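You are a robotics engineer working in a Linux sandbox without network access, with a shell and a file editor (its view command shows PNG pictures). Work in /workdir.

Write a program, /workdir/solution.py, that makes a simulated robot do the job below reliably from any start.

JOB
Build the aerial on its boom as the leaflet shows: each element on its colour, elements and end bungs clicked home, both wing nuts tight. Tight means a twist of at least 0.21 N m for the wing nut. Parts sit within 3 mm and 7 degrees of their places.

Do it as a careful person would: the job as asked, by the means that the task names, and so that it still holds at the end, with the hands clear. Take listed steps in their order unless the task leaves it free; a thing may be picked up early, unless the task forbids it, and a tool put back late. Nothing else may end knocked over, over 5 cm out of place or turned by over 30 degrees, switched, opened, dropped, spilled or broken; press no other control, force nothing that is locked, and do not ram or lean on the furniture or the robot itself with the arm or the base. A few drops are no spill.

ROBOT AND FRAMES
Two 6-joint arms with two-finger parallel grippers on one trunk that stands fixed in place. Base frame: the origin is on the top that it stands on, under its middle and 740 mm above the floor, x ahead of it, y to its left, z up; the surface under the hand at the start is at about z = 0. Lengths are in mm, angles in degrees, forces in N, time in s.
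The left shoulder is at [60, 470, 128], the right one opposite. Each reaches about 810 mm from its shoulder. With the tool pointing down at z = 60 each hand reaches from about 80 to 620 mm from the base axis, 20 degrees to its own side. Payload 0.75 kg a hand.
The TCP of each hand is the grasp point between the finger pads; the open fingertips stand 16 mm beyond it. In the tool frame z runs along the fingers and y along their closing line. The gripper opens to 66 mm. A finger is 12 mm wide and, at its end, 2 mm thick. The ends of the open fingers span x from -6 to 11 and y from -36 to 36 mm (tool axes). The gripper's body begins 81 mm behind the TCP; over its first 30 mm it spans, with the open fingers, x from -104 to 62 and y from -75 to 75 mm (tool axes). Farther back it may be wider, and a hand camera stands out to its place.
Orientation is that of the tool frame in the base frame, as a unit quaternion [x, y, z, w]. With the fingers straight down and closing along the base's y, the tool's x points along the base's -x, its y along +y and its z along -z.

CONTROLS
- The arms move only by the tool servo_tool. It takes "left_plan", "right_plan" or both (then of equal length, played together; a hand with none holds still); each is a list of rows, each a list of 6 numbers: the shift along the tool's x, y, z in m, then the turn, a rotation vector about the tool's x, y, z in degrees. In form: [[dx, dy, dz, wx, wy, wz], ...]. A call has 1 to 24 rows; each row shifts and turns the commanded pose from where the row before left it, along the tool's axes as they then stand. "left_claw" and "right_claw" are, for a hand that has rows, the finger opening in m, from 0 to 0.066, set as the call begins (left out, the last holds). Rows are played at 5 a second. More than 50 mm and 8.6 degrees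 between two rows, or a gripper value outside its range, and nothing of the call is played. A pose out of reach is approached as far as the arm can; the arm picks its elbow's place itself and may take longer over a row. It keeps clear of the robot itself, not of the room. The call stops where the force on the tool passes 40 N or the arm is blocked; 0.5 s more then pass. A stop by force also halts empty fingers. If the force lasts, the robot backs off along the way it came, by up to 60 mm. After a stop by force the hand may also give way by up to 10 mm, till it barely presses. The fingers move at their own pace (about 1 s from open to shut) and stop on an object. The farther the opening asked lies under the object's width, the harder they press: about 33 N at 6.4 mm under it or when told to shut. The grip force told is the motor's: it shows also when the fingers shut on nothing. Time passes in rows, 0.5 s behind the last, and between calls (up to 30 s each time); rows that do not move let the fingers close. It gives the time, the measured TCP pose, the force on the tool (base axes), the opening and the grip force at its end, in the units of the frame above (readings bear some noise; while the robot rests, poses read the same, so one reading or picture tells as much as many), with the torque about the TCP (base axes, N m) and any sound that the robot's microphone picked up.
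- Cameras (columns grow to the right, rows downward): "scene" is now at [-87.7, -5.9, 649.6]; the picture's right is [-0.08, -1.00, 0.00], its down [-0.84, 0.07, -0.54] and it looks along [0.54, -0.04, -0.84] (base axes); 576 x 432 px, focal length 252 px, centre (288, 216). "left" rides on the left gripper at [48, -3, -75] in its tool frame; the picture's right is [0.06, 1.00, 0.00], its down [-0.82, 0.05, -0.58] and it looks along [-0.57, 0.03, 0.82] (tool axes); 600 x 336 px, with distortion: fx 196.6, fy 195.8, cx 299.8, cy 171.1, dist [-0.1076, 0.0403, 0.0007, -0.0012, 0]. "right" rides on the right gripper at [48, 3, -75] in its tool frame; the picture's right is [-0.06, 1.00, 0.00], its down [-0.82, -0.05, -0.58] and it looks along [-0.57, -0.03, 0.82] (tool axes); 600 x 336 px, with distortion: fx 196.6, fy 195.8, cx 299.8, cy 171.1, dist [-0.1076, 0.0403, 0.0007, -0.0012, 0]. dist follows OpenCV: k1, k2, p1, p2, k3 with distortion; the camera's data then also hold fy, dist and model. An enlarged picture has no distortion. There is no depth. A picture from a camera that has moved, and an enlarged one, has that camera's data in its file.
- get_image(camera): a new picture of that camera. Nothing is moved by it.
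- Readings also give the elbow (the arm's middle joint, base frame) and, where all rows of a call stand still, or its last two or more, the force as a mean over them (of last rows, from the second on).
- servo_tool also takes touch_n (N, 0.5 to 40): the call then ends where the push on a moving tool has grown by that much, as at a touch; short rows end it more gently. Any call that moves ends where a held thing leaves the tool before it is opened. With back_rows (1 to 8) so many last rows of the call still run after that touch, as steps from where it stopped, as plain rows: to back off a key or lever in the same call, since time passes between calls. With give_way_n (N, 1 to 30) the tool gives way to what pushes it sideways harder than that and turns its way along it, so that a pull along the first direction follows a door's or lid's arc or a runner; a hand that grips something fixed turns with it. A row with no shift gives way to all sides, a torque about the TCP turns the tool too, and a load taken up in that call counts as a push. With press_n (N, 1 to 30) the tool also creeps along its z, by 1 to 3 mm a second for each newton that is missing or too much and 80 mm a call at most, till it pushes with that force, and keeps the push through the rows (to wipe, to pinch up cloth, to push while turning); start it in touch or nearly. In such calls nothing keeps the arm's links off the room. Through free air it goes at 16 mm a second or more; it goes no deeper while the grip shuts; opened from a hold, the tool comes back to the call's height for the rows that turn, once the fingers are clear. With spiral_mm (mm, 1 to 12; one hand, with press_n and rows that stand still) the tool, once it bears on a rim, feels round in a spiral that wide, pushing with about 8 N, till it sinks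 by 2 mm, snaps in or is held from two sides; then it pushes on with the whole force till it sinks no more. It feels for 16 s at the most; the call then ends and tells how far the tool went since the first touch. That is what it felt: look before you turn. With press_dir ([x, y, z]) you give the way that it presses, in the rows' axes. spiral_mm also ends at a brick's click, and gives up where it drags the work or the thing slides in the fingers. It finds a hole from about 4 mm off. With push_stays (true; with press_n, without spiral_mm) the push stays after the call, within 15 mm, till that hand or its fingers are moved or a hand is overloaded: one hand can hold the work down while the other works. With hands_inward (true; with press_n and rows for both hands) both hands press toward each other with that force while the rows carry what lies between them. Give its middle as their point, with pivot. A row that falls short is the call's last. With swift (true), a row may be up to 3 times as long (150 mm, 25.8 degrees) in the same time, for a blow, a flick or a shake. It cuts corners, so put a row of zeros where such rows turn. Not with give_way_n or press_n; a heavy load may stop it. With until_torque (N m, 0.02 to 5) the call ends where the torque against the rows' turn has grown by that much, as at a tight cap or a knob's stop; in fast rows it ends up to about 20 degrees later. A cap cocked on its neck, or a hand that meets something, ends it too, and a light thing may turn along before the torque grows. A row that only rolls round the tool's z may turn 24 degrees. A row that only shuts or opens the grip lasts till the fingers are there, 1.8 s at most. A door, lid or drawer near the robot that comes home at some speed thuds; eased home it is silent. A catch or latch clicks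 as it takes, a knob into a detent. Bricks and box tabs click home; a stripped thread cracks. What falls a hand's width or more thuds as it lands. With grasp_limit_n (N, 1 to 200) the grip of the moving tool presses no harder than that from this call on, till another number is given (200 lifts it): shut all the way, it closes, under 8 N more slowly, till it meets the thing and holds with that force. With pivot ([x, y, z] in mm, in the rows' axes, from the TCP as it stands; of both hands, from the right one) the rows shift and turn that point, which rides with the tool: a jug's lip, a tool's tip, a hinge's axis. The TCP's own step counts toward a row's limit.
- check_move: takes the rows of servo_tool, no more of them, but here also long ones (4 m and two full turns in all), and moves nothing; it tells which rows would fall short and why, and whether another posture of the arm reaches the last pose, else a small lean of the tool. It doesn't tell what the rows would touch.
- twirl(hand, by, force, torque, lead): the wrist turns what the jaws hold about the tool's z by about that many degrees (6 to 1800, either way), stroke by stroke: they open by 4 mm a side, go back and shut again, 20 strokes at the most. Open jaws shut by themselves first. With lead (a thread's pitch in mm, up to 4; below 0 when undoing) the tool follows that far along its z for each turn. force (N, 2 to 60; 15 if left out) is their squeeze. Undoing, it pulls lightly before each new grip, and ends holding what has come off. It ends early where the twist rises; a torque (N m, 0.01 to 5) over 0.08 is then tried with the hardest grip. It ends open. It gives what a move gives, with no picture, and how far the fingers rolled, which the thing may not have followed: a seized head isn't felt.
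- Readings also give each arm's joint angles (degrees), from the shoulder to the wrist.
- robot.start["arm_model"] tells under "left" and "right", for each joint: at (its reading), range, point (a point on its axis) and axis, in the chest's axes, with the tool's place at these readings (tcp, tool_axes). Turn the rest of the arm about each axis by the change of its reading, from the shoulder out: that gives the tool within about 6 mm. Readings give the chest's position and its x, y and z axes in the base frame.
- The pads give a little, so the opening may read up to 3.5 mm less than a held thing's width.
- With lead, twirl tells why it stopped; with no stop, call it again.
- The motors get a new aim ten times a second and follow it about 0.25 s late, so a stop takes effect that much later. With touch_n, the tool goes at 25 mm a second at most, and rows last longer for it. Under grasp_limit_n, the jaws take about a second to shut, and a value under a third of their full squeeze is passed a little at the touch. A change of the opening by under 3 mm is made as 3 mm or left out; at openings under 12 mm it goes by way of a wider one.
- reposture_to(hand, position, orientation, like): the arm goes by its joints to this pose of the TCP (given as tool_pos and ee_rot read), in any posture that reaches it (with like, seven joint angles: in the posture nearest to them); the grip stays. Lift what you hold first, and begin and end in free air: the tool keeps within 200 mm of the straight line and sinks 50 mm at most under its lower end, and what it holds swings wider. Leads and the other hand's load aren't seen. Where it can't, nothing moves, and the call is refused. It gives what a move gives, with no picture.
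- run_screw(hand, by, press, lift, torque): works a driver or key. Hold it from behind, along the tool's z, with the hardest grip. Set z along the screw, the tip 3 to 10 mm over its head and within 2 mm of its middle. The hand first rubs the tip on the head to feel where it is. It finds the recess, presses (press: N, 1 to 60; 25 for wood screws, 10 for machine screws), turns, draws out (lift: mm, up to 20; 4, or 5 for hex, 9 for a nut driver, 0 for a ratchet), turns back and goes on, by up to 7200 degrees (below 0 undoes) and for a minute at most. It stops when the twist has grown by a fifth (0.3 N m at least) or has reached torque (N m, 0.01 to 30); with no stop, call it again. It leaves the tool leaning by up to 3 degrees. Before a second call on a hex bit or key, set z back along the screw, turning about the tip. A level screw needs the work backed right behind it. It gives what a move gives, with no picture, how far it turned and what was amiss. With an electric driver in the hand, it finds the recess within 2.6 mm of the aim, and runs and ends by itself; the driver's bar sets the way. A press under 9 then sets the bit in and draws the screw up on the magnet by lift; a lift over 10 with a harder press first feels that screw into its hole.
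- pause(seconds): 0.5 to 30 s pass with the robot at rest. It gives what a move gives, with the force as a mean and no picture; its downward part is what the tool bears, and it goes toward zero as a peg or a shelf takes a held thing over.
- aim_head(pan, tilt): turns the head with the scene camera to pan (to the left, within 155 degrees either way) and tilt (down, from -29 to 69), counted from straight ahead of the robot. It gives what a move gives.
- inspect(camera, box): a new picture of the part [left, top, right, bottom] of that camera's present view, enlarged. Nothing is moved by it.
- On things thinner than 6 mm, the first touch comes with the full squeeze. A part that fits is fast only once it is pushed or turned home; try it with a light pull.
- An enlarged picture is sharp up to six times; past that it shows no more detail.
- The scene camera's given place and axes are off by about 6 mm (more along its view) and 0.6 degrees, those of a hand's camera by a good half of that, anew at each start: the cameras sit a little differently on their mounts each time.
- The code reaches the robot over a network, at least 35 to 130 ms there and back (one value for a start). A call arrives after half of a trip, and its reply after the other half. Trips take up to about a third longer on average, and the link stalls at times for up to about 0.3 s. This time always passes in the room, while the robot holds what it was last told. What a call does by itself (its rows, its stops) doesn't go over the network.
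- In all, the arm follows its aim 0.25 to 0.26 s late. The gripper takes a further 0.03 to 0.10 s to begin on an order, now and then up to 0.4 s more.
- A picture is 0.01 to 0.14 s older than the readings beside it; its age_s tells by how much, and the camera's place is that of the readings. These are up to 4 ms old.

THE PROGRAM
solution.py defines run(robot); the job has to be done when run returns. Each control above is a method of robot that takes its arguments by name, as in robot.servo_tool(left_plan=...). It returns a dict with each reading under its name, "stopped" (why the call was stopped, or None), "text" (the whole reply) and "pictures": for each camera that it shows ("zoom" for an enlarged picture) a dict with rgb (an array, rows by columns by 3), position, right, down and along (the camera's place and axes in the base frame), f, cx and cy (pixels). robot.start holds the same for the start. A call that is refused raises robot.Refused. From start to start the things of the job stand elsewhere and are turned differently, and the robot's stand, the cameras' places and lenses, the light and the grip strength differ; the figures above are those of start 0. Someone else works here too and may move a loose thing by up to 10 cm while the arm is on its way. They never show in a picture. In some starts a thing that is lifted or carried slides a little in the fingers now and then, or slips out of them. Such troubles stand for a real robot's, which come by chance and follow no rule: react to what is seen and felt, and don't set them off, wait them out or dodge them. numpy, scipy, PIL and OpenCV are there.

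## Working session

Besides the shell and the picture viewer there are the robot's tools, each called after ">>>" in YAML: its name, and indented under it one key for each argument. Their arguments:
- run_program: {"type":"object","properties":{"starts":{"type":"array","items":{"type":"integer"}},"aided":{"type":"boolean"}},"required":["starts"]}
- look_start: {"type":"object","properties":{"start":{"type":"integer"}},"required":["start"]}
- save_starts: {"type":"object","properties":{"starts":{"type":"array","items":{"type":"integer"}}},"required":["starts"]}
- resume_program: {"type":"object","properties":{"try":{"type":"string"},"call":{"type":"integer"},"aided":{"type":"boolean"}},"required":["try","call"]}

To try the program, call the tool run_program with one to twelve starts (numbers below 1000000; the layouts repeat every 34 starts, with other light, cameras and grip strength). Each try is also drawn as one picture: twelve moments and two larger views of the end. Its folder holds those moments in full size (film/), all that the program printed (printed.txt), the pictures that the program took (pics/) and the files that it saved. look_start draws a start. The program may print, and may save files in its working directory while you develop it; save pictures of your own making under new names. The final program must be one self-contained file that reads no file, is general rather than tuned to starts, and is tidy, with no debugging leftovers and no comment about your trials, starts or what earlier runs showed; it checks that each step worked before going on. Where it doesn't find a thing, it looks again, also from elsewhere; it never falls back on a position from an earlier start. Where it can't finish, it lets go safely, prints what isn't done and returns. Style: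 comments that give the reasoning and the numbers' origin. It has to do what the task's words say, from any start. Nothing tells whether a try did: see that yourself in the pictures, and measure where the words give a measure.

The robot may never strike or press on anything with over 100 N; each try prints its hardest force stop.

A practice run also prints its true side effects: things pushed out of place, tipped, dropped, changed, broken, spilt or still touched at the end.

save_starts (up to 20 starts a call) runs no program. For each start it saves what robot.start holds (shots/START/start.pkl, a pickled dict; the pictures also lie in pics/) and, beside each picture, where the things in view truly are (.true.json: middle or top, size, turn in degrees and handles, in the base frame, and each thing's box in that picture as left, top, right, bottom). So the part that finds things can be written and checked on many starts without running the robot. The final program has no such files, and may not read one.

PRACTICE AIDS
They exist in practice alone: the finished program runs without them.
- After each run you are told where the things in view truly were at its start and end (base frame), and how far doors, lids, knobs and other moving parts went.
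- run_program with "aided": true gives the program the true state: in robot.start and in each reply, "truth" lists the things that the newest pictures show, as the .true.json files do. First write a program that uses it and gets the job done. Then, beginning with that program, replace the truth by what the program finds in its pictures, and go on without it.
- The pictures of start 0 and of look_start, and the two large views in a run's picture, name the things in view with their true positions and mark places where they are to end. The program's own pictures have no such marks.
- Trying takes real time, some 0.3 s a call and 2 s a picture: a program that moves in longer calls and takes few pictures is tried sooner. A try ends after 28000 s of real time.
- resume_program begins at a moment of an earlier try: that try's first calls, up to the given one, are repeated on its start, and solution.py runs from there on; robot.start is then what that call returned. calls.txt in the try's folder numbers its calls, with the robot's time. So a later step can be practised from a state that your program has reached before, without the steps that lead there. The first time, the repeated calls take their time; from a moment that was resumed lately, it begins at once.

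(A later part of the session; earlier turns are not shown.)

```bash
cd /workdir && cat src/60_plan.py src/70_bench.py
```

```text
# ---------------------------------------------------------------------------------------------
# Planning: keeping clear of things, and the chain of holds that brings a part to its place
# ---------------------------------------------------------------------------------------------

LOOK_BACK = 45.0        # a part is looked at from this far back along the fingers
PLAY = 14.0             # the fingers open this much wider than what they take

# The robot's own feet and the post of its head, from the scene picture. The post and the
# shoulders are made as thick as the space that check_move keeps the hands out of.
ROBOT_FEET = Shape([(rod((0, 0, 0), (0, 0, 30), 48), "black"),
                    (rod((0, 0, 0), (-60, 0, 400), 36), "black")]
                   + [(solid, "black") for y in (470, -470) for solid in (
                       rod((60, y, 0), (60, y, 10), 103), rod((60, y, 0), (60, y, 165), 85),
                       box((-150, 60), (y - 60, y + 60), (0, 80)))])
FEET_CLOUD = ROBOT_FEET.cloud(8.0)


def headroom(tool, opening):
    """How far a hand has to be raised from this pose to stay 1 mm above the table."""
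    return max(0.0, 1.0 - carry(tool, hand_shape(round(opening)).corners)[:, 2].min())


class Obstacles:
    """The surfaces of some things and of the robot's feet, from a height up, as points."""

    def __init__(self, things, above=-99.0):
        clouds = [carry(thing.pose, thing.kind.cloud) for thing in things if thing.pose is not None]
        points = np.vstack(clouds + [FEET_CLOUD])
        points = points[points[:, 2] > above]
        self.points, self.tree = points[np.argsort(points[:, 1])], cKDTree(points)

    def room(self, shape, pose, enough):
        """How far a shape is from the nearest of them, as far as `enough`."""
        corners = carry(pose, shape.corners)
        low, high = corners.min(0) - enough, corners.max(0) + enough
        near = self.points[slice(*np.searchsorted(self.points[:, 1], (low[1], high[1])))]
        near = carry(inv(pose), near[((near > low) & (near < high)).all(1)])
        near = near[((near > shape.low - enough) & (near < shape.high + enough)).all(1)]
        return shape.distance(near).min(initial=enough)

    def clear(self, shape, pose, margin, floor=0.0):
        """Whether a shape keeps `margin` from all of them, and stays over the height `floor`."""
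        return (carry(pose, shape.corners)[:, 2].min() >= floor
                and self.room(shape, pose, margin + 0.1) >= margin)

    def arm_clear(self, arm, tool, opening, margin, floor=0.0, strict=True):
        """The same for a hand and its forearm, which is taken as 45 mm in radius."""
        joints = arm.joints_for(tool)
        if strict and leeway(joints) < 0:
            return False
        if not self.clear(hand_shape(round(opening)), tool, margin, floor):
            return False
        elbow = carry(arm.shoulder @ turn(z=joints[0]) @ turn(y=joints[1]), UPPER_ARM)
        wrist = carry(tool, (0, 0, -WRIST_TO_TCP))
        return self.tree.query(np.linspace(wrist, elbow, 8)[:6])[0].min() > 45 + margin

    def can_take(self, arm, tool, hold, margin):
        """Whether the open hand can come in along its fingers to this pose, and rise from it
        without passing the wrist's singularity."""
        rise = np.array([raised(tool @ shift(z=-back), height)
                         for back in (0, LOOK_BACK) for height in (20, 45, 70)])
        if (arm.joints_for(rise)[:, 4] < JOINT_LOW[4] - 3).any():
            return False
        return all(self.arm_clear(arm, tool @ shift(z=-back), hold.width + PLAY, margin, -3.0)
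                   for back in (0, 15, 30, LOOK_BACK))

    def ways_out(self, part, lifting=True):
        """The ways to lift a part, the shortest first: straight up, or first sideways from under
        the boom. Without `lifting` they end on the table, 30 mm clear of everything."""
        def room(motion):
            return self.room(part.shape, motion @ part.pose, 31)

        def step(x=0.0, y=0.0, z=0.0, yaw=0.0):
            return np.array([x, y, z, 0, 0, yaw])

        # Raised by 8 mm, a rod that lay on the cradle's rail is midway between it and the boom.
        low = max((8, 4), key=lambda z: min(room(shift(z=z)), 3)) if lifting else 2
        margin = min(2, room(shift(z=low)) - 0.5)
        asides = [step(*carry(turn(z=angle), reach * X)[:2], low, yaw) for reach in range(0, 181, 20)
                  for angle in range(0, 360 if reach else 1, 20) for yaw in (0, 30, -30, 60, -60)]
        for aside in sorted(asides, key=lambda step: np.linalg.norm(step * (1, 1, 0, 0, 0, 3))):
            moved = aside[:2].any() or aside[5]
            rise = motions(part, aside, aside + step(z=60 - low)) if lifting else []
            if (all(room(motion) >= (5 if moved else margin) for motion in rise)
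                    and (lifting or room(motions(part, aside, aside)[0]) > 30)):
                slide = motions(part, step(z=low), aside)
                if all(room(motion) >= margin for motion in slide):
                    yield [shift(z=low)] + slide + rise

    def way_out(self, arm, tool, opening, ways):
        """The first of these ways on which the arm is clear too, or None."""
        return next((way for way in ways if all(self.arm_clear(arm, motion @ tool, opening, 1, -9)
                                                for motion in way[::-1])), None)


def motions(part, start, end):
    """The motions, 8 mm or 4 degrees apart, between two steps of a part about its middle."""
    middle = shift(*part.middle)
    count = int(max(np.linalg.norm((end - start)[:3]) / 8, abs(end - start)[5] / 4)) + 1
    return [nudge(middle, step) @ inv(middle) for step in np.linspace(start, end, count + 1)[1:]]


Move = collections.namedtuple("Move", "arm hold taken put")


class Route:
    """Finds the next move of a part: the arm, the hold, the part's pose as that hold sees it,
    and where on the table to put it down again (None if it can be mounted straight away).

    For a part that is put aside, `later` also has what will be in the way when its turn comes."""

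    def __init__(self, arms, part, obstacles, margin, later=None):
        self.part, self.obstacles, self.margin, self.later = part, obstacles, margin, later
        self.grips = list(itertools.product(arms, part.kind.holds))
        self.around, self.ways = later or obstacles, itertools.islice(obstacles.ways_out(part), 40)
        self.places, self.known = None, {}

    def lay_out(self, goal, rests):
        """Places to put the part down, well inside the table's edges, the handiest first."""
        grid = np.array(list(itertools.product(range(110, 501, 30), range(-500, 401, 30), [10.0])))
        room = self.around.tree.query(grid)[0]
        cost = (np.linalg.norm(grid - self.part.middle, axis=1)
                + 0.5 * np.linalg.norm(grid - goal[:3, 3], axis=1) - 4 * np.minimum(room, 90))
        turned = np.array([turn(z=yaw) @ rest for yaw in range(0, 360, 30) for rest in rests])
        spots = [shift(*grid[k, :2]) for k in np.argsort(cost) if room[k] > 35]
        self.places, self.known = (np.array(spots)[:, None] @ turned).reshape(-1, 4, 4), {}

    def reach(self, number):
        """For each place, and each way round of the part, whether this grip is handy there."""
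        if number not in self.known:
            arm, hold = self.grips[number]
            tools = self.places[:, None] @ (np.array(self.part.kind.alike) @ hold.tool)
            handy = tools[..., 2, 2] < -0.6
            handy[handy] = leeway(arm.joints_for(tools[handy])) > 10
            self.known[number] = handy
        return self.known[number]

    def pose_for(self, number, k):
        """The part's pose at place k as this grip sees it; None if something is in the way."""
        arm, hold = self.grips[number]
        for way in np.flatnonzero(self.reach(number)[k]):
            pose = self.places[k] @ self.part.kind.alike[way]
            if self.around.can_take(arm, pose @ hold.tool, hold, self.margin + 4):
                return pose
            self.reach(number)[k, way] = False
        return None

    def meeting(self, number, onward):
        """Where this grip can put the part down for one of the grips `onward` to take it."""
        shape = self.part.shape
        # A tall part has to leave room for what is carried past it, too.
        margin = 45 if shape.high[2] > 40 and self.later else 15
        either = np.any([self.reach(other).any(1) for other in onward], 0)
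        for k in np.flatnonzero(self.reach(number).any(1) & either)[:600]:
            if all(self.around.clear(shape, raised(self.places[k], z), margin, -1)
                   for z in (0, 20, 40)):
                pose = self.pose_for(number, k)
                if pose is not None and any(self.pose_for(o, k) is not None for o in onward):
                    return pose
        return None

    def takings(self):
        """The grips that can take the part where it lies, the least strained first. One that has
        failed twice is passed over."""
        found = []
        for (number, (arm, hold)), way in itertools.product(enumerate(self.grips),
                                                           self.part.kind.alike):
            tool = self.part.pose @ way @ hold.tool
            lift = headroom(tool, hold.width + PLAY)
            if (tool[2, 2] < -0.6 and lift < 2.5 and self.part.tries[arm, id(hold)] < 2
                    and self.obstacles.can_take(arm, raised(tool, lift), hold, self.margin)):
                ease = min(leeway(arm.joints_for(tool)), 25) - 100 * (hold.use == "free") - 20 * lift
                found.append((-ease, number, self.part.pose @ way))
        return [taking[1:] for taking in sorted(found, key=lambda taking: taking[0])]

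    def liftable(self, number, pose):
        arm, hold = self.grips[number]
        self.ways, ways = itertools.tee(self.ways)
        return self.obstacles.way_out(arm, pose @ hold.tool, hold.width, ways) is not None

    def next_move(self, goal, can_mount):
        """Searches back from the grips that can mount the part, one putting-down at a time."""
        takings = self.takings()
        drags = [taking for taking in takings if self.grips[taking[0]][1].use == "drag"]
        takings = [taking for taking in takings if self.grips[taking[0]][1].use != "drag"]
        onward = [number for number, (arm, hold) in enumerate(self.grips)
                  if hold.use == "mount" and can_mount(arm, inv(hold.tool))]
        for number, pose in takings:
            if number in onward and not self.later and self.liftable(number, pose):
                return Move(*self.grips[number], pose, None)
        self.lay_out(goal, self.part.kind.rests[:2])
        reached = set(onward)
        while takings and onward:
            for number, pose in takings:
                put = self.meeting(number, onward)
                if put is not None and self.liftable(number, pose):
                    return Move(*self.grips[number], pose, put)
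            onward = [number for number, (_, hold) in enumerate(self.grips)
                      if hold.use in ("mount", "move") and number not in reached
                      and self.meeting(number, onward) is not None]
            reached.update(onward)
        for number, pose in drags if reached and not takings and self.margin < 3 else ():
            arm, hold = self.grips[number]
            way = self.obstacles.way_out(arm, pose @ hold.tool, hold.width,
                                         self.obstacles.ways_out(self.part, lifting=False))
            if way is not None:
                return Move(arm, hold, pose, way[-1] @ pose)
        return None

    def place_for_held(self, arm):
        """Where the held part can be laid on a face, or else just be lowered as it hangs."""
        kind, held = self.part.kind, len(self.grips)
        onward = [number for number, (_, hold) in enumerate(self.grips)
                  if hold.use in ("mount", "move")]
        self.grips.append((arm, Hold(inv(arm.grip), arm.width, "move")))
        self.lay_out(self.part.pose, kind.rests[:2])
        place = self.meeting(held, onward)
        if place is None:
            hanging = kind.on_table(DOWN @ arm.grip)
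            lift = headroom(hanging @ inv(arm.grip), arm.width + PLAY)
            self.lay_out(self.part.pose, [raised(hanging, lift)])
            place = self.meeting(held, [held])
        return place


# ---------------------------------------------------------------------------------------------
# The bench: what lies where, and how a hand looks at, takes and carries it
# ---------------------------------------------------------------------------------------------

SEEN = 0.38             # a hand's pictures bear out over 0.45 of a part's edges where it is


def leverage(offset):
    """Turns a small step of a body at one point into its step at a point `offset` from there."""
    lever = np.eye(6)
    lever[:3, 3:] = -np.radians(np.cross(np.eye(3), offset))
    return lever


def local_spread(pose, deviations):
    """Six deviations along and about a pose's own axes, as a covariance in base axes."""
    axes = np.kron(np.eye(2), pose[:3, :3])
    return axes @ np.diag(np.square(deviations)) @ axes.T


def locate_held(view, part, pose):
    """The fingers centre and square a part, but it may slide or swing between them, and a wing
    nut may rock and spin too. The wider search is made only if the narrower one leaves doubt."""
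    tips, rock = view.tool @ shift(*FINGERTIPS - 5 * Z), max(1.5, part.kind.roll / 2)
    spread = local_spread(view.tool, (3, 1, 3, rock, 4, rock))
    fit = refine([view], part.shape, pose, pose, spread, (20, 10, 5, 3))
    slight = [angle * Y for angle in (0, 6, -6, 12, -12, 20, -20)]
    wide = [angle * Y for angle in range(-80, 81, 10)]
    if part.kind.roll:
        slight += [12 * X, -12 * X] + [angle * Z for angle in (12, -12, 24, -24)]
        wide += itertools.product((-12, 0, 12), (-20, 0, 20), (-45, -30, -15, 15, 30, 45))
    for swings, reach in ((slight, 9), (wide, 22)):
        other = locate([view], part.shape, [tips @ turn(*swing) @ inv(tips) @ pose
                                            for swing in swings], (1.5, reach), spread, keep=6)
        if beats(other, fit, 0.05 + apart(pose, other.pose)[1] / 300):
            fit = other
        distance, angle = apart(pose, fit.pose)
        if fit.support > 0.6 and distance < 3 and angle < 4:
            break
    return fit


class Bench:
    def __init__(self, robot):
        self.robot, self.things = robot, all_things()
        self.arms, self.head = [Arm(robot, side) for side in ("left", "right")], Head(robot)
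        self.parts = [thing for thing in self.things.values() if thing.home]
        self.boom, self.cradle = self.things["boom"], self.things["cradle"]
        self.stand = joined([(self.boom.shape, np.eye(4)), (self.cradle.shape, np.eye(4))])

    def obstacles(self, *but, **options):
        but += tuple(arm.held for arm in self.arms)
        return Obstacles([thing for thing in self.things.values() if thing not in but], **options)

    def on_top(self, tip):
        """The topmost part on the stud with this tip, which can be taken off unless it is a nut."""
        stack = [part for part in self.parts
                 if part.on_stud and part.seat is not None and part.home.tip == tip]
        return [part for part in stack[-1:] if "nut" not in part.name]

    def other(self, arm):
        return self.arms[arm is self.arms[0]]

    # --- moving about ---

    def way_to(self, arm, goal, margins=(18, 10, 4), opening=0):
        """Joint angles that go up, over and down to `goal`, no higher than they must: what slips
        then falls less. Near the leaflet, the turning is done nearer to the robot."""
        obstacles, start = self.obstacles(), arm.pose
        opening = max(arm.opening, opening)

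        def over(pose, height):
            """The pose at a height, drawn toward the shoulder if it is out of reach there."""
            inward = (arm.shoulder - pose)[:3, 3] * (1, 1, 0)
            for share in np.arange(0, 0.3, 0.02):
                via = raised(shift(*share * inward) @ pose, max(0, height - pose[2, 3]))
                if leeway(arm.joints_for(via)) > -2:
                    break
            return via

        def free(path, margin):
            if leeway(np.array(path)).min() < -4:
                return False
            halfway = [(a + b) / 2 for a, b in zip(path, path[1:])]
            for tool in map(arm.pose_at, path + halfway):
                if not (obstacles.arm_clear(arm, tool, opening, margin, margin, strict=False)
                        and (arm.held is None
                             or obstacles.clear(arm.held.shape, tool @ arm.grip, margin, margin))):
                    return False
            return True

        for margin, back, height in itertools.product(margins, (0, 70, 140), range(60, 341, 35)):
            stops = [over(pose, height) for pose in (start, shift(-back) @ start,
                                                     shift(-back) @ goal, goal)]
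            ends = arm.joints_for(np.array(stops))
            if np.isfinite(ends).all():
                across = [ends[0]] + [joints for a, b in zip(ends, ends[1:]) if (a != b).any()
                                      for joints in arm.sweep(a, b)]
                rise, fall = arm.line(start, stops[0]), arm.line(stops[-1], goal)
                if free(across, margin) and free(rise[1:] + [ends[0]], 0.5) and free(fall, 0.5):
                    return rise + across[1:] + fall
        return None

    def travel(self, arm, goal, **options):
        path = self.way_to(arm, goal, opening=options.get("opening", 0))
        if path is None:
            raise Trouble("no clear way for the %s hand" % arm.side)
        arm.run_path(path, **options)

    def park(self, arm):
        """Out of the other arm's way and of the scene camera's view."""
        parked = shift(250, 470 * arm.sign, 300) @ DOWN
        if apart(arm.pose, parked)[0] > 40:
            self.travel(arm, parked)

    def call_on(self, arm):
        self.park(self.other(arm))
        arm.note(self.robot.pause(seconds=0.5))

    # --- looking with a hand ---

    def hide_behind(self, view, arm, *but):
        """Tells a view what may stand in front of the things it is to find."""
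        view.blockers = [(Shape(finger_solids(arm.opening)), view.tool, 1.5)]
        for thing in self.things.values():
            pose = view.tool @ arm.grip if thing is arm.held else thing.pose
            if thing not in but and pose is not None:
                distance = thing.shape.distance(carry(inv(pose), [view.eye, view.tool[:3, 3]]))
                if distance.min() < 150:
                    view.blockers.append((thing.shape, pose, 1.5 if thing.seat is None else 0.5))

    def calibrate(self, arm):
        """Finds the arm's errors from views of the boom, which stays the frame of reference.

        One wrist joint is usually off by 3 to 5 degrees and the shoulder by up to 10 mm; once
        these are known, the readings hold to about 1 mm and 0.3 degrees."""
        stiffness = np.diag(1 / np.square([1, 1, 1, 3, 3, 3, 9, 9, 4, .4, .4, .1, 1, 1, 1, .3, .3, .3]))
        stand = self.stand

        def rates(joints):
            pose = arm.pose_at(joints)
            return np.array([gap(pose, arm.pose_at(joints, arm.errors + 0.01 * step)) / 0.01
                             for step in np.eye(18)]).T

        def measure(view, search):
            """The tool's true pose as this view tells it, and the weight of that."""
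            view.tool = arm.pose_at(view.joints)
            view.frame = view.tool @ arm.mount
            self.hide_behind(view, arm, self.boom, self.cradle)
            about = shift(*view.tool[:3, 3])
            if search:
                fit = locate([view], stand, [about @ turn(z=yaw) @ inv(about) @ self.boom.pose
                                             for yaw in np.arange(-6, 6.1, 1.5)],
                             20, (10, 10, 10, 3, 3, 3))
            else:
                fit = refine([view], stand, self.boom.pose, self.boom.pose, (4, 4, 4, 1, 1, 1))
            if not search: debug_view(view, [(stand, fit.pose)], 'calib %.2f' % fit.support) #DBG
            lever = leverage(carry(fit.pose, stand.middle) - about[:3, 3])
            scatter = np.linalg.inv(lever.T @ fit.weight @ lever + 1e-6 * np.eye(6))
            weight = np.linalg.inv(scatter + np.diag([.4, .4, .4, .15, .15, .15]) ** 2)
            return view.joints, self.boom.pose @ inv(fit.pose) @ view.tool, weight * (fit.support > 0.4)

        def solve(sightings):
            for round_ in range(6):
                normal, pull = stiffness.copy(), -stiffness @ arm.errors
                for joints, tool, weight in sightings:
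                    miss, rate = gap(arm.pose_at(joints), tool), rates(joints)
                    weight = weight / (1 + (round_ > 0) * miss @ weight @ miss / 15)
                    normal += rate.T @ weight @ rate
                    pull += rate.T @ weight @ miss
                arm.errors = arm.errors + np.linalg.solve(normal, pull)

        self.call_on(arm)
        obstacles, stations = self.obstacles(), []
        for x, yaw, lean in itertools.product(range(-220, 221, 55), range(0, 360, 45), (0, 35, -35)):
            tool = self.boom.pose @ shift(x, 0, BOOM_TOP) @ turn(z=yaw) @ DOWN @ turn(y=lean)
            tool = tool @ shift(-15, 0, -85)
            joints = arm.joints_for(tool)
            if leeway(joints) > 8 and obstacles.arm_clear(arm, tool, 66, 25, 70):
                stations.append((tool, rates(joints) / np.array([[1, 1, 1, .3, .3, .3]]).T))
        known, views, sightings = stiffness.copy(), [], []
        for count in range(7):
            # Each next station is the one that tells most about what is still unknown.
            stations.sort(key=lambda s: -np.linalg.slogdet(known + s[1].T @ s[1])[1])
            for tool, rate in stations:
                path = self.way_to(arm, tool, margins=(22,))
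                if path is not None:
                    break
            else:
                raise Trouble("the %s hand can't get over the boom" % arm.side)
            known += rate.T @ rate
            arm.run_path(path)
            if count == 0:
                arm.calibrate_mount()
            views.append(arm.picture([130, 10, 470, 200]))
            sightings.append(measure(views[-1], True))
            solve(sightings)
        sightings = [measure(view, False) for view in views]
        solve(sightings)
        print('calib', arm.side, arm.errors, [gap(arm.pose_at(j), t).round(1) for j, t, w in sightings], [bool(w.any()) for j,t,w in sightings]) #DBG
        if sum(weight.any() for _, _, weight in sightings) < 4:
            raise Trouble("the %s hand can't make out the boom" % arm.side)

    def spot(self, arm, part, reach=12.0):
        """Finds a part on the table in this hand's picture and keeps its pose; False if it can't."""
        low, high = np.maximum(part.shape.low, -45), np.minimum(part.shape.high, 90)
        view = arm.picture_of(carry(part.pose, box(*zip(low - reach, high + reach))))
        self.hide_behind(view, arm, part)
        fit = locate([view], part.shape, [part.pose], reach, part.spread)
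        if fit.support < 0.6:
            other = recognise(view, part, carry(part.pose, part.kind.core.mean(0)), reach)
            fit = other if beats(other, fit, 0.2) else fit
        debug_view(view, [(part.shape, fit.pose)], 'spot %s %.2f' % (part.name, fit.support)); print('  spot', part.name, round(fit.support, 2), gap(part.pose, part.kind.nearest(fit.pose, part.pose))) #DBG
        if fit.support > SEEN:
            part.pose = part.kind.nearest(fit.pose, part.pose)
        return fit.support > SEEN

    def check_grip(self, arm):
        """Finds the held part in the fingers; False if it can't be made out. In a shadow, chance
        edges behind it may fit as well as it does, so a wide swing has to show more clearly."""
        part = arm.held
        if arm.empty:
            raise Trouble("the %s has slipped out" % part.name)
        view = arm.picture_of(carry(arm.pose, box(70, 70, (-25, 45))))
        self.hide_behind(view, arm, part)
        fit = locate_held(view, part, view.tool @ arm.grip)
        debug_view(view, [(part.shape, fit.pose)], 'grip %s %.2f' % (part.name, fit.support)); print('  grip', part.name, round(fit.support, 2), gap(arm.grip, inv(view.tool) @ fit.pose), arm.opening) #DBG
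        seen = fit.support > (SEEN if apart(view.tool @ arm.grip, fit.pose)[1] < 15 else 0.5)
        if seen:
            arm.grip = inv(view.tool) @ fit.pose
        return seen

    # --- taking and putting down ---

    def take(self, move, part):
        arm, hold = move.arm, move.hold
        part.pose, way = move.taken, hold.tool
        part.tries[arm, id(hold)] += 1
        self.call_on(arm)
        self.travel(arm, part.pose @ way @ shift(z=-LOOK_BACK), opening=hold.width + PLAY)
        for back in (20, 0):
            if not self.spot(arm, part, 18 if back else 4):
                part.lose(mirage=True)
                raise Trouble("the %s is not where it was" % part.name)
            moved, turned = apart(move.taken, part.pose)
            if moved > 25 or turned > 12 + part.kind.roll:
                raise Trouble("the %s lies otherwise than it seemed" % part.name)
            goal = raised(part.pose @ way, headroom(part.pose @ way, arm.opening)) @ shift(z=-back)
            arm.move(goal, 8.0)
            arm.settle(goal, 1.5 if back else 0.8, 3.0 if back else 1.0)
        arm.open_to(hold.width - 3 if hold.use == "drag" else 0)
        print('  closed', arm.opening, hold.width, gap(goal, arm.pose)) #DBG
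        if not hold.width - 5 < arm.opening < hold.width + 3:
            arm.open_to(hold.width + PLAY)
            arm.move(arm.pose @ shift(z=-LOOK_BACK))
            raise Trouble("the fingers missed the %s" % part.name)
        tool, obstacles = arm.pose, self.obstacles(part)
        arm.held, arm.grip, arm.width = part, inv(way), arm.opening
        ways = obstacles.ways_out(part, hold.use != "drag")
        way = obstacles.way_out(arm, tool, hold.width, itertools.islice(ways, 40))
        if way is None:
            self.let_go(arm)
            raise Trouble("the %s is hemmed in" % part.name)
        try:
            arm.run_path([arm.joints_for(motion @ tool) for motion in way])
        finally:
            if hold.use == "drag":
                self.let_go(arm)
        part.tries.clear()
        part.mirages, part.fallen = [], False
        if arm.held is not None:
            self.check_grip(arm)

    def let_go(self, arm, back=LOOK_BACK):
        part, arm.held = arm.held, None
        part.pose = arm.pose @ arm.grip
        arm.open_to(arm.opening + 10)
        arm.move(arm.pose @ shift(z=-back), 10.0)

    def put_down(self, arm, place):
        part = arm.held
        self.travel(arm, raised(place, 45) @ inv(arm.grip))
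        self.check_grip(arm)
        tool = place @ inv(arm.grip)
        tool = raised(tool, max(1.0, headroom(tool, arm.opening + 10)))
        arm.move(tool, 8.0)
        arm.settle(tool, 2.0, 1.2, strict=False)
        self.let_go(arm)
        part.pose = place
        self.spot(arm, part)
```

```bash
cd /workdir && cat src/30_parts.py; cat tools/x.sh tools/r.sh tools/build.sh tools/ed.py; cat exp/state.py
```

```text
# ---------------------------------------------------------------------------------------------
# The parts, measured from close pictures. Each has its origin under its hole (or its middle),
# z up and x along the boom, as it sits when the aerial is built.
# ---------------------------------------------------------------------------------------------

SIDES = (1, -1)
UP = (0, 0, 1)
ELEMENT_LENGTHS = {"red": 176, "yellow": 164, "green": 152, "blue": 140, "white": 128}

# The boom's origin is on the table under its middle; x points to the white band.
BOOM_END, BOOM_TOP, BOOM_AXIS = 240.0, 45.0, 37.5
BANDS = {colour: -1.0 + 47.25 * k for k, colour in enumerate(ELEMENT_LENGTHS)}
LONG_STUD, SHORT_STUD = (-69.4, 83.0), (-183.2, 60.0)         # x, and the height of the tip


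def element_shape(colour):
    half = ELEMENT_LENGTHS[colour] / 2
    solids = [(box(18, 22, (13.5, 24), 1.0), colour), (box(18, 22, (9, 13.5), 0.3), colour),
              (rod((0, 8 - half, 18.6), (0, half - 8, 18.6), 3), "rod")]
    for s in SIDES:
        leg = [(s * 11, 0), (s * 11, 9), (s * 8, 9), (s * 8, 2), (s * 9.5, 0)]
        solids += [(plate(leg, 0, (-9, 9)), colour),
                   (rod((0, s * (half - 8), 18.6), (0, s * half, 18.6), 3.2), colour)]
    return Shape(solids, [(ring((0, 0, 9), UP, 3.1), (0, 0, -1))])


def nut_shape():
    wing = np.array([(6, 2.45), (12, 5), (16.5, 13.1), (14.5, 18.1), (9.4, 17.6), (4.8, 9)])
    solids = [(rod((0, 0, 0), (0, 0, 9.1), 6.8, 24), "steel")]
    solids += [(plate(wing * (s, 1), 1, (-1.7, 1.7)), "steel") for s in SIDES]
    return Shape(solids, [(ring((0, 0, 0), UP, 3.9), (0, 0, -1)), (ring((0, 0, 9.1), UP, 2.9), UP)])


def bung_shape():
    """Unlike the others, this has its origin under its head, with the spigot along z."""
    spigot = np.vstack([box(9.7, 9.7, (14, 22.2)), box(7.8, 7.8, (24.1, 24.2))[1::2]])
    return Shape([(box(17, 17, (0, 14), 1.5), "black"), (spigot, "black")])


def drilled_shape(width, height, paint):
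    return Shape([(box(width, width, (0, height)), paint)], [(ring((0, 0, height), UP, 3.3), UP)])


def dipole_shape():
    solids = [(box(44, 44, (9, 13), 0.3), "black")]
    bend = np.radians(np.linspace(0, 180, 7))
    for s in SIDES:
        rib = [(s * 14, 13), (s * 16.6, 13), (s * 16.6, 18.1), (s * 14.8, 18.1)]
        solids += [(plate(rib, axis, (-12.1, 12.1)), "black") for axis in (0, 1)]
        solids += [(box(44, (s * 8.1, s * 11.1), (0, 9)), "black"),
                   (rod((s * 14.1, -97.5, 10), (s * 14.1, 97.5, 10), 3), "rod")]
        arc = np.c_[14.1 * np.cos(bend), s * (97.5 + 14.1 * np.sin(bend)), np.full(7, 10.0)]
        solids += [(rod(a, b, 3, 12), "rod") for a, b in zip(arc, arc[1:])]
    return Shape(solids, [(ring((0, 0, 13), UP, 3.4), UP)])


def reflector_shape():
    solids = [(box((-18, 50), 22, (9, 13.5)), "black"),
              (box((36.5, 46.5), 22, (13.5, 84), 1.0), "black")]
    solids += [(box((-18, 50), (s * 8, s * 11), (0, 9)), "black") for s in SIDES]
    for z in (22, 50, 78):
        solids.append((rod((41.5, -118, z), (41.5, 118, z), 3), "rod"))
        solids += [(rod((41.5, s * 118, z), (41.5, s * 125, z), 3.2), "black") for s in SIDES]
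    return Shape(solids, [(ring((0, 0, 13.5), UP, 3.3), UP)])


def stud_solid(x, tip):
    """Both are 5 mm thick. The long one ends in a dome, the short one in a chamfer."""
    dome = [(2.5, 2.5), (1.6, 2.3), (0.8, 1.8), (0.2, 1.0), (0, 0)]
    end = dome if (x, tip) == LONG_STUD else [(0.9, 2.5), (0, 1.6)]
    return np.vstack([ring((x, 0, tip - back), UP, radius)
                      for back, radius in [(tip - BOOM_TOP, 2.5)] + end]), "steel"


def boom_shape():
    solids = [(box(2 * BOOM_END, 15, (30, BOOM_TOP), 0.4), "steel"),
              stud_solid(*LONG_STUD), stud_solid(*SHORT_STUD)]
    for colour, x in BANDS.items():
        peg = np.vstack([rod((x, 0, BOOM_TOP), (x, 0, 47), 2.1), ring((x, 0, 49), UP, 1.3)])
        solids += [(box((x - 11.7, x + 11.7), 15.2, (29.9, 45.1)), colour), (peg, "steel")]
    mouth = 5.4 * np.array([(-1, -1), (1, -1), (1, 1), (-1, 1)]) + (0, BOOM_AXIS)
    return Shape(solids, [(plate(mouth, 0, (s * BOOM_END,)), (s, 0, 0)) for s in SIDES])


def cradle_shape():
    solids = [(box(450, 23.5, (0, 9.5), 1.0), "wood")]
    for s in SIDES:
        solids.append((box((s * 208, s * 224), 60, (0, 30), 1.0), "wood"))
        solids += [(box((s * 208, s * 224), (k * 9, k * 18), (30, 42)), "wood") for k in SIDES]
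    return Shape(solids)


def finger_solids(opening):
    """In the tool's frame: wedges whose tips, 10 mm wide, stand 16.5 mm beyond the TCP."""
    def section(side, z, xs, ys):
        return [(x, side * (opening / 2 + y), z) for x in xs for y in ys]
    return [(section(s, 16.5, (-2.6, 7.3), (0.1, 2)) + section(s, -53.4, (-27, 21), (6.9, 33.8)),
             "black") for s in SIDES]


@functools.cache
def hand_shape(opening):
    """The whole gripper, for keeping clear. All but the fingers has 4 mm added, as a small error
    of tilt counts for more back there."""
    root = [(-34, -58), (-27, -42), (29, -42), (36, -58), (26, -81), (-26, -81)]
    housing = [(-36, -108), (-83, -84), (-104, -94), (-110, -122), (-72, -146), (-36, -139)]
    camera = [(34, -80), (55, -68), (69, -84), (55, -103), (34, -98)]
    body = [plate(root, 1, (s * (opening / 2 + 3), s * (opening / 2 + 36))) for s in SIDES]
    body += [box((-40, 37), 158, (-132, -77)), plate(housing, 1, (-28, 28)),
             plate(camera, 1, (-20, 20)), box((-44, 58), 90, (-240, -128))]
    return Shape(finger_solids(opening) + [(points, "black") for points in body])


def leaflet_shape():
    """A folded card that stands on the table, its front toward -x."""
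    return Shape([(plate([(-96, 0), (96, 0), (0, 265)], 1, (-210, 210)), "white")])


# A hold is the tool's pose in the part's frame, and the width that the fingers close on.
# `use` is "mount" for the hold that fits the part, "move" for one that turns it over or hands
# it on, "free" for one that only gets it out of a tight place, and "drag" for one that does so
# along the table, being unsafe for lifting.
Hold = collections.namedtuple("Hold", "tool width use")
FINGERTIPS = (2.3, 0, 16.5)         # the middle between their ends, in the tool's frame
X, Y, Z = np.eye(3)


def holds(tips, closing, approach, width, use="move", leans=()):
    """Both ways round of a hold whose fingertips end at `tips`. Leant about the closing line,
    it also reaches parts that lie far out or under something."""
    approach = approach / np.linalg.norm(approach)
    for across, lean in itertools.product((closing, -closing), (0, *leans)):
        tool = shift(*tips)
        tool[:3, :3] = np.column_stack([np.cross(across, approach), across, approach])
        tool = tool @ turn(*lean * Y * (across @ closing)) @ inv(shift(*FINGERTIPS))
        yield Hold(tool, width, "free" if lean and use != "drag" else use)


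class Kind:
    """What parts of one sort share. `folds` is how many turns about z look alike, and `rests`
    are the turns that put each stable face down."""

    def __init__(self, shape, folds=1, rests=(turn(),), hold_lists=(), spacing=3.0, roll=0.0):
        self.shape, self.cloud, self.roll = shape, shape.cloud(spacing), roll
        main = Shape([(shape.solids[0], "")])
        self.core = main.middle + 0.7 * (main.cloud(4.0) - main.middle)
        self.alike = [turn(z=360 * k / folds) for k in range(folds)]
        self.holds = list(itertools.chain(*hold_lists))
        self.rests = [self.on_table(rest) for rest in rests]

    def on_table(self, pose):
        """The pose, turned like this one, that touches the table with its middle over the origin."""
        pose = shift(*-carry(pose, self.shape.middle)) @ pose
        return raised(pose, -carry(pose, self.shape.corners)[:, 2].min())

    def nearest(self, pose, like):
        """Of the poses that look the same as this one, the nearest to `like`."""
        return min((pose @ way for way in self.alike), key=lambda other: apart(other, like)[1])


# A part is turned over by a slanted hold: taken with the hand leaning 45 degrees one way, it is
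# put down with the hand leaning 45 degrees the other. Fingertips end 2 mm or more off the table.
LEANS = (18, -18, 32, -32)


def element_kind(colour):
    hold_lists = [holds((0, 0, 12), X, -Z, 18, "mount", LEANS),
                  holds((2.5, 0, 2), Y, -X - Z, 22), holds((-5, 0, 5.5), Y, -X, 22, leans=LEANS),
                  holds((-2, 0, 8), Y, Z - X, 22)]
    for along in (34, -34, 52, -52):
        hold_lists += [holds((-6, along, 18.6), Z, -X, 6, "free", (20, -20)),
                       holds((0, along, 11), X, -Z, 6, "free")]
    return Kind(element_shape(colour), 2, [turn(), turn(y=-90), turn(x=180)], hold_lists)


def nut_kind():
    """Pinched from tip to tip a wing nut rocks and shoots out. So it is mounted by its boss, and
    turned over by one wing, whose edges are parallel, 8.2 mm apart and 29 degrees off its axis."""
    hold_lists = [holds((0, 0, 2.5), Y, -Z, 13.6, "mount", LEANS)]
    up = turn(x=119.5)[2, :3]           # when it has tipped over on to the ends of its wings
    for side in SIDES:
        across, _, along = turn(y=29 * side)[:3, :3].T
        middle, level = 3.95 * side * across, across - (across @ up) * up
        hold_lists += [holds(middle + 14.5 * along - 1.5 * Y, across, -Y - 1.15 * along, 8.2),
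                       holds(middle + 16.5 * along - 3.5 * Y, across, -Y, 8.2, leans=LEANS),
                       holds(middle + 14.5 * along - 3 * up, level / np.linalg.norm(level), -up,
                             8.2, "free", (18, -18))]
    hold_lists.append(holds((0, -3.5, 10.5), X, -Y, 33, "drag", (20, -20, 35, -35, 48, -48)))
    # On its side it can roll 17 degrees either way before a wing touches the table. It can also
    # stand on the lower edge of one wing.
    rests = [turn()] + [turn(x=90) @ turn(z=roll) for roll in (0, 17, -17)]
    return Kind(nut_shape(), 2, rests + [turn(x=119.5), turn(y=44)], hold_lists, roll=12)


def bung_kind():
    return Kind(bung_shape(), 4, [turn(), turn(x=90)],
                [holds((0, -5, 7), X, -Y, 17, "mount", LEANS), holds((0, -2, 5.5), X, -Y - Z, 17),
                 holds((0, 0, 3.5), X, -Z, 17, leans=LEANS)])


def drilled_kind(width, height, paint):
    """These lie on a side only after a fall."""
    return Kind(drilled_shape(width, height, paint), 4, [turn(), turn(x=90)],
                [holds((0, 0, 6), X, -Z, width, "mount", LEANS),
                 holds((0, 0, height / 3), X, -Y - Z, width),
                 holds((0, 0, height / 2), X, -Y, width, leans=LEANS)])


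def dipole_kind():
    return Kind(dipole_shape(), 2, hold_lists=[holds((0, 0, 4), Y, -Z, 44, "mount", (18, -18)),
                                               holds((0, 0, 5), X, -Z, 44, "free", LEANS)])


def reflector_kind():
    """It is mounted by its upright. If it falls on its back, it is righted by its foot."""
    return Kind(reflector_shape(), 1, [turn(), turn(y=87.5)],
                [holds((41.5, 0, 62), X, -Z, 10, "mount", LEANS),
                 holds((12, 0, 6), Y, X - Z, 22, "free", (8, -8))])


# Where a part belongs: the poses in the boom's frame that will do, the height of the tip of the
# peg or stud that it goes over, and the height in the part at which the hole for that begins.
Home = collections.namedtuple("Home", "seats tip roof", defaults=(None, None))


class Thing:
    def __init__(self, name, kind, home=None):
        self.name, self.kind, self.shape, self.home = name, kind, kind.shape, home
        self.on_stud = home is not None and home.tip in (LONG_STUD[1], SHORT_STUD[1])
        self.pose = None                # in the base frame; None while it is not found
        self.seat = None                # its pose in the boom's frame, once it is mounted
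        self.done = False               # mounted, and tight if it is a nut
        self.last_seen = None           # where its middle was before it was lost
        self.fallen = False             # whether it may lie propped on something since then
        self.mirages = []               # places where it seemed to be, but a hand didn't see it
        self.tries = collections.Counter()      # of each grip, since it was last in a hand

    @property
    def middle(self):
        return carry(self.pose, self.shape.middle)

    @property
    def rests(self):
        if not self.fallen:
            return self.kind.rests
        return [self.kind.on_table(turn(x, y) @ rest) for rest in self.kind.rests
                for x, y in ((0, 0), (17, 0), (-17, 0), (10, 22), (-10, 22), (10, -22), (-10, -22))]

    def spread(self, pose):
        """How far it may be from a rough pose on the table; a round part can roll too."""
        axis = np.r_[0, 0, 0, pose[:3, 2]]
        deviations = (12, 12, 20, 8, 8, 6) if self.fallen else (6, 6, 2, 1.5, 1.5, 6)
        return np.diag(np.square(deviations)) + self.kind.roll ** 2 * np.outer(axis, axis)

    def lose(self, mirage=False):
        """Only the long parts can catch on the boom if they fall."""
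        self.fallen |= self.shape.radius > 40 and carry(self.pose, self.shape.corners)[:, 2].min() > 15
        self.last_seen, self.pose, self.seat, self.done = self.middle, None, None, False
        self.mirages += [self.last_seen] * mirage


def all_things():
    """The parts in the leaflet's order, then what stays where it is."""
    def part(name, kind, seat, *peg):
        return Thing(name, kind, Home([seat @ way for way in kind.alike], *peg))

    def on_stud(name, kind, stud, z, roof):
        return part(name, kind, shift(stud[0], 0, z), stud[1], roof)

    bung, nut = bung_kind(), nut_kind()
    things = [part(name, bung, shift(side * (BOOM_END + 14), 0, BOOM_AXIS) @ turn(y=-90 * side))
              for name, side in zip(("first bung", "second bung"), SIDES)]
    things += [part(colour + " element", element_kind(colour), shift(x, 0, 36), 49, 9)
               for colour, x in BANDS.items()]
    things += [on_stud("dipole", dipole_kind(), LONG_STUD, 36, 9),
               on_stud("block", drilled_kind(26, 16.7, "brass"), LONG_STUD, 49, 0),
               on_stud("cover", drilled_kind(41, 21.8, "orange"), LONG_STUD, 49, 19),
               on_stud("reflector", reflector_kind(), SHORT_STUD, 36, 9)]
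    # A nut slides 6.5 mm down its stud before the thread takes; its wings may stand any way.
    things += [Thing(name, nut, Home([shift(x, 0, tip - 6.5) @ turn(z=yaw)
                                      for yaw in range(0, 360, 45)], tip, 0))
               for name, (x, tip) in (("first nut", LONG_STUD), ("second nut", SHORT_STUD))]
    things += [Thing("boom", Kind(boom_shape())), Thing("cradle", Kind(cradle_shape())),
               Thing("leaflet", Kind(leaflet_shape(), spacing=8.0))]
    return {thing.name: thing for thing in things}
#!/bin/bash
/workdir/tools/build.sh exp/dbg.py exp/state.py "$@"
#!/bin/bash
# r.sh runs/NNN_startK/stateN.pkl : debug build that resumes
echo "RESUME='/workdir/$1'" > /tmp/resume.py; shift; /workdir/tools/x.sh /tmp/resume.py "$@"
#!/bin/bash
# build.sh [extra files...]: concatenates src (and the extra files) into solution.py
cd /workdir && cat src/*.py "$@" > solution.py && python3 -m py_compile solution.py && wc -l solution.py
def edit(path,*pairs):
    path='/workdir/'+path; s=open(path).read()
    for a,b in zip(pairs[::2],pairs[1::2]):
        assert s.count(a)==1,(path,s.count(a),a)
        s=s.replace(a,b)
    open(path,'w').write(s)
def swap(path,start,end,new):
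    path='/workdir/'+path; s=open(path).read(); assert s.count(start)==1,(s.count(start),start); a=s.index(start); b=len(s) if end is None else s.index(end,a+1)
    open(path,'w').write(s[:a]+new+s[b:])

import time as _time
_t0=_time.time()
def tell(robot,*names,cam='scene'):
    r=robot.get_image(camera=cam); tr=r.get('truth') or []; tr=tr['things'] if isinstance(tr,dict) else tr
    for t in tr:
        if any(n in t['name'] for n in names): print('   TRUTH',t['name'],t['centre'],t['yaw'],t.get('tilt'),{k:v for k,v in t.items() if k not in('name','centre','yaw','tilt','box','size')})
def save_state(b,robot):
    pickle.dump(({k:(t.pose,t.seat) for k,t in b.things.items()},[{k:(v.name if k=='held' and v else v) for k,v in a.__dict__.items() if k!='robot'} for a in b.arms],robot.n,(b.head.error,b.head.lens),
       {k:v for k,v in b.__dict__.items() if k not in('robot','things','arms','head','parts','boom','cradle','stand')}),open('state%d.pkl'%robot.n,'wb'))
    print('STATE',robot.n,'wall %.0f'%(_time.time()-_t0),'cpu %.0f'%_time.process_time(),'sim %.0f'%getattr(robot,'t',0))
def load_state(robot,path):
    T,A,robot.n,H,rest=pickle.load(open(path,'rb'))
    real=Arm.__init__
    def fake(self,robot,side): pass
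    Arm.__init__=fake; b=Builder(robot); Arm.__init__=real
    for k,(p,s) in T.items(): b.things[k].pose,b.things[k].seat,b.things[k].done=p,s,s is not None and 'nut' not in k
    for k in DONE: b.things[k].done=True
    b.head.error,b.head.lens=H; b.__dict__.update(rest)
    r=robot.pause(seconds=.5)
    for a,d in zip(b.arms,A):
        a.clicked=False; a.wound=np.zeros(6); a.__dict__.update(d); a.robot=robot; a.held=b.things.get(a.held); a.note(r)
    return b
UNWIND=True
RESUME=None
DONE=()
DEBUG_TROUBLES=4
```

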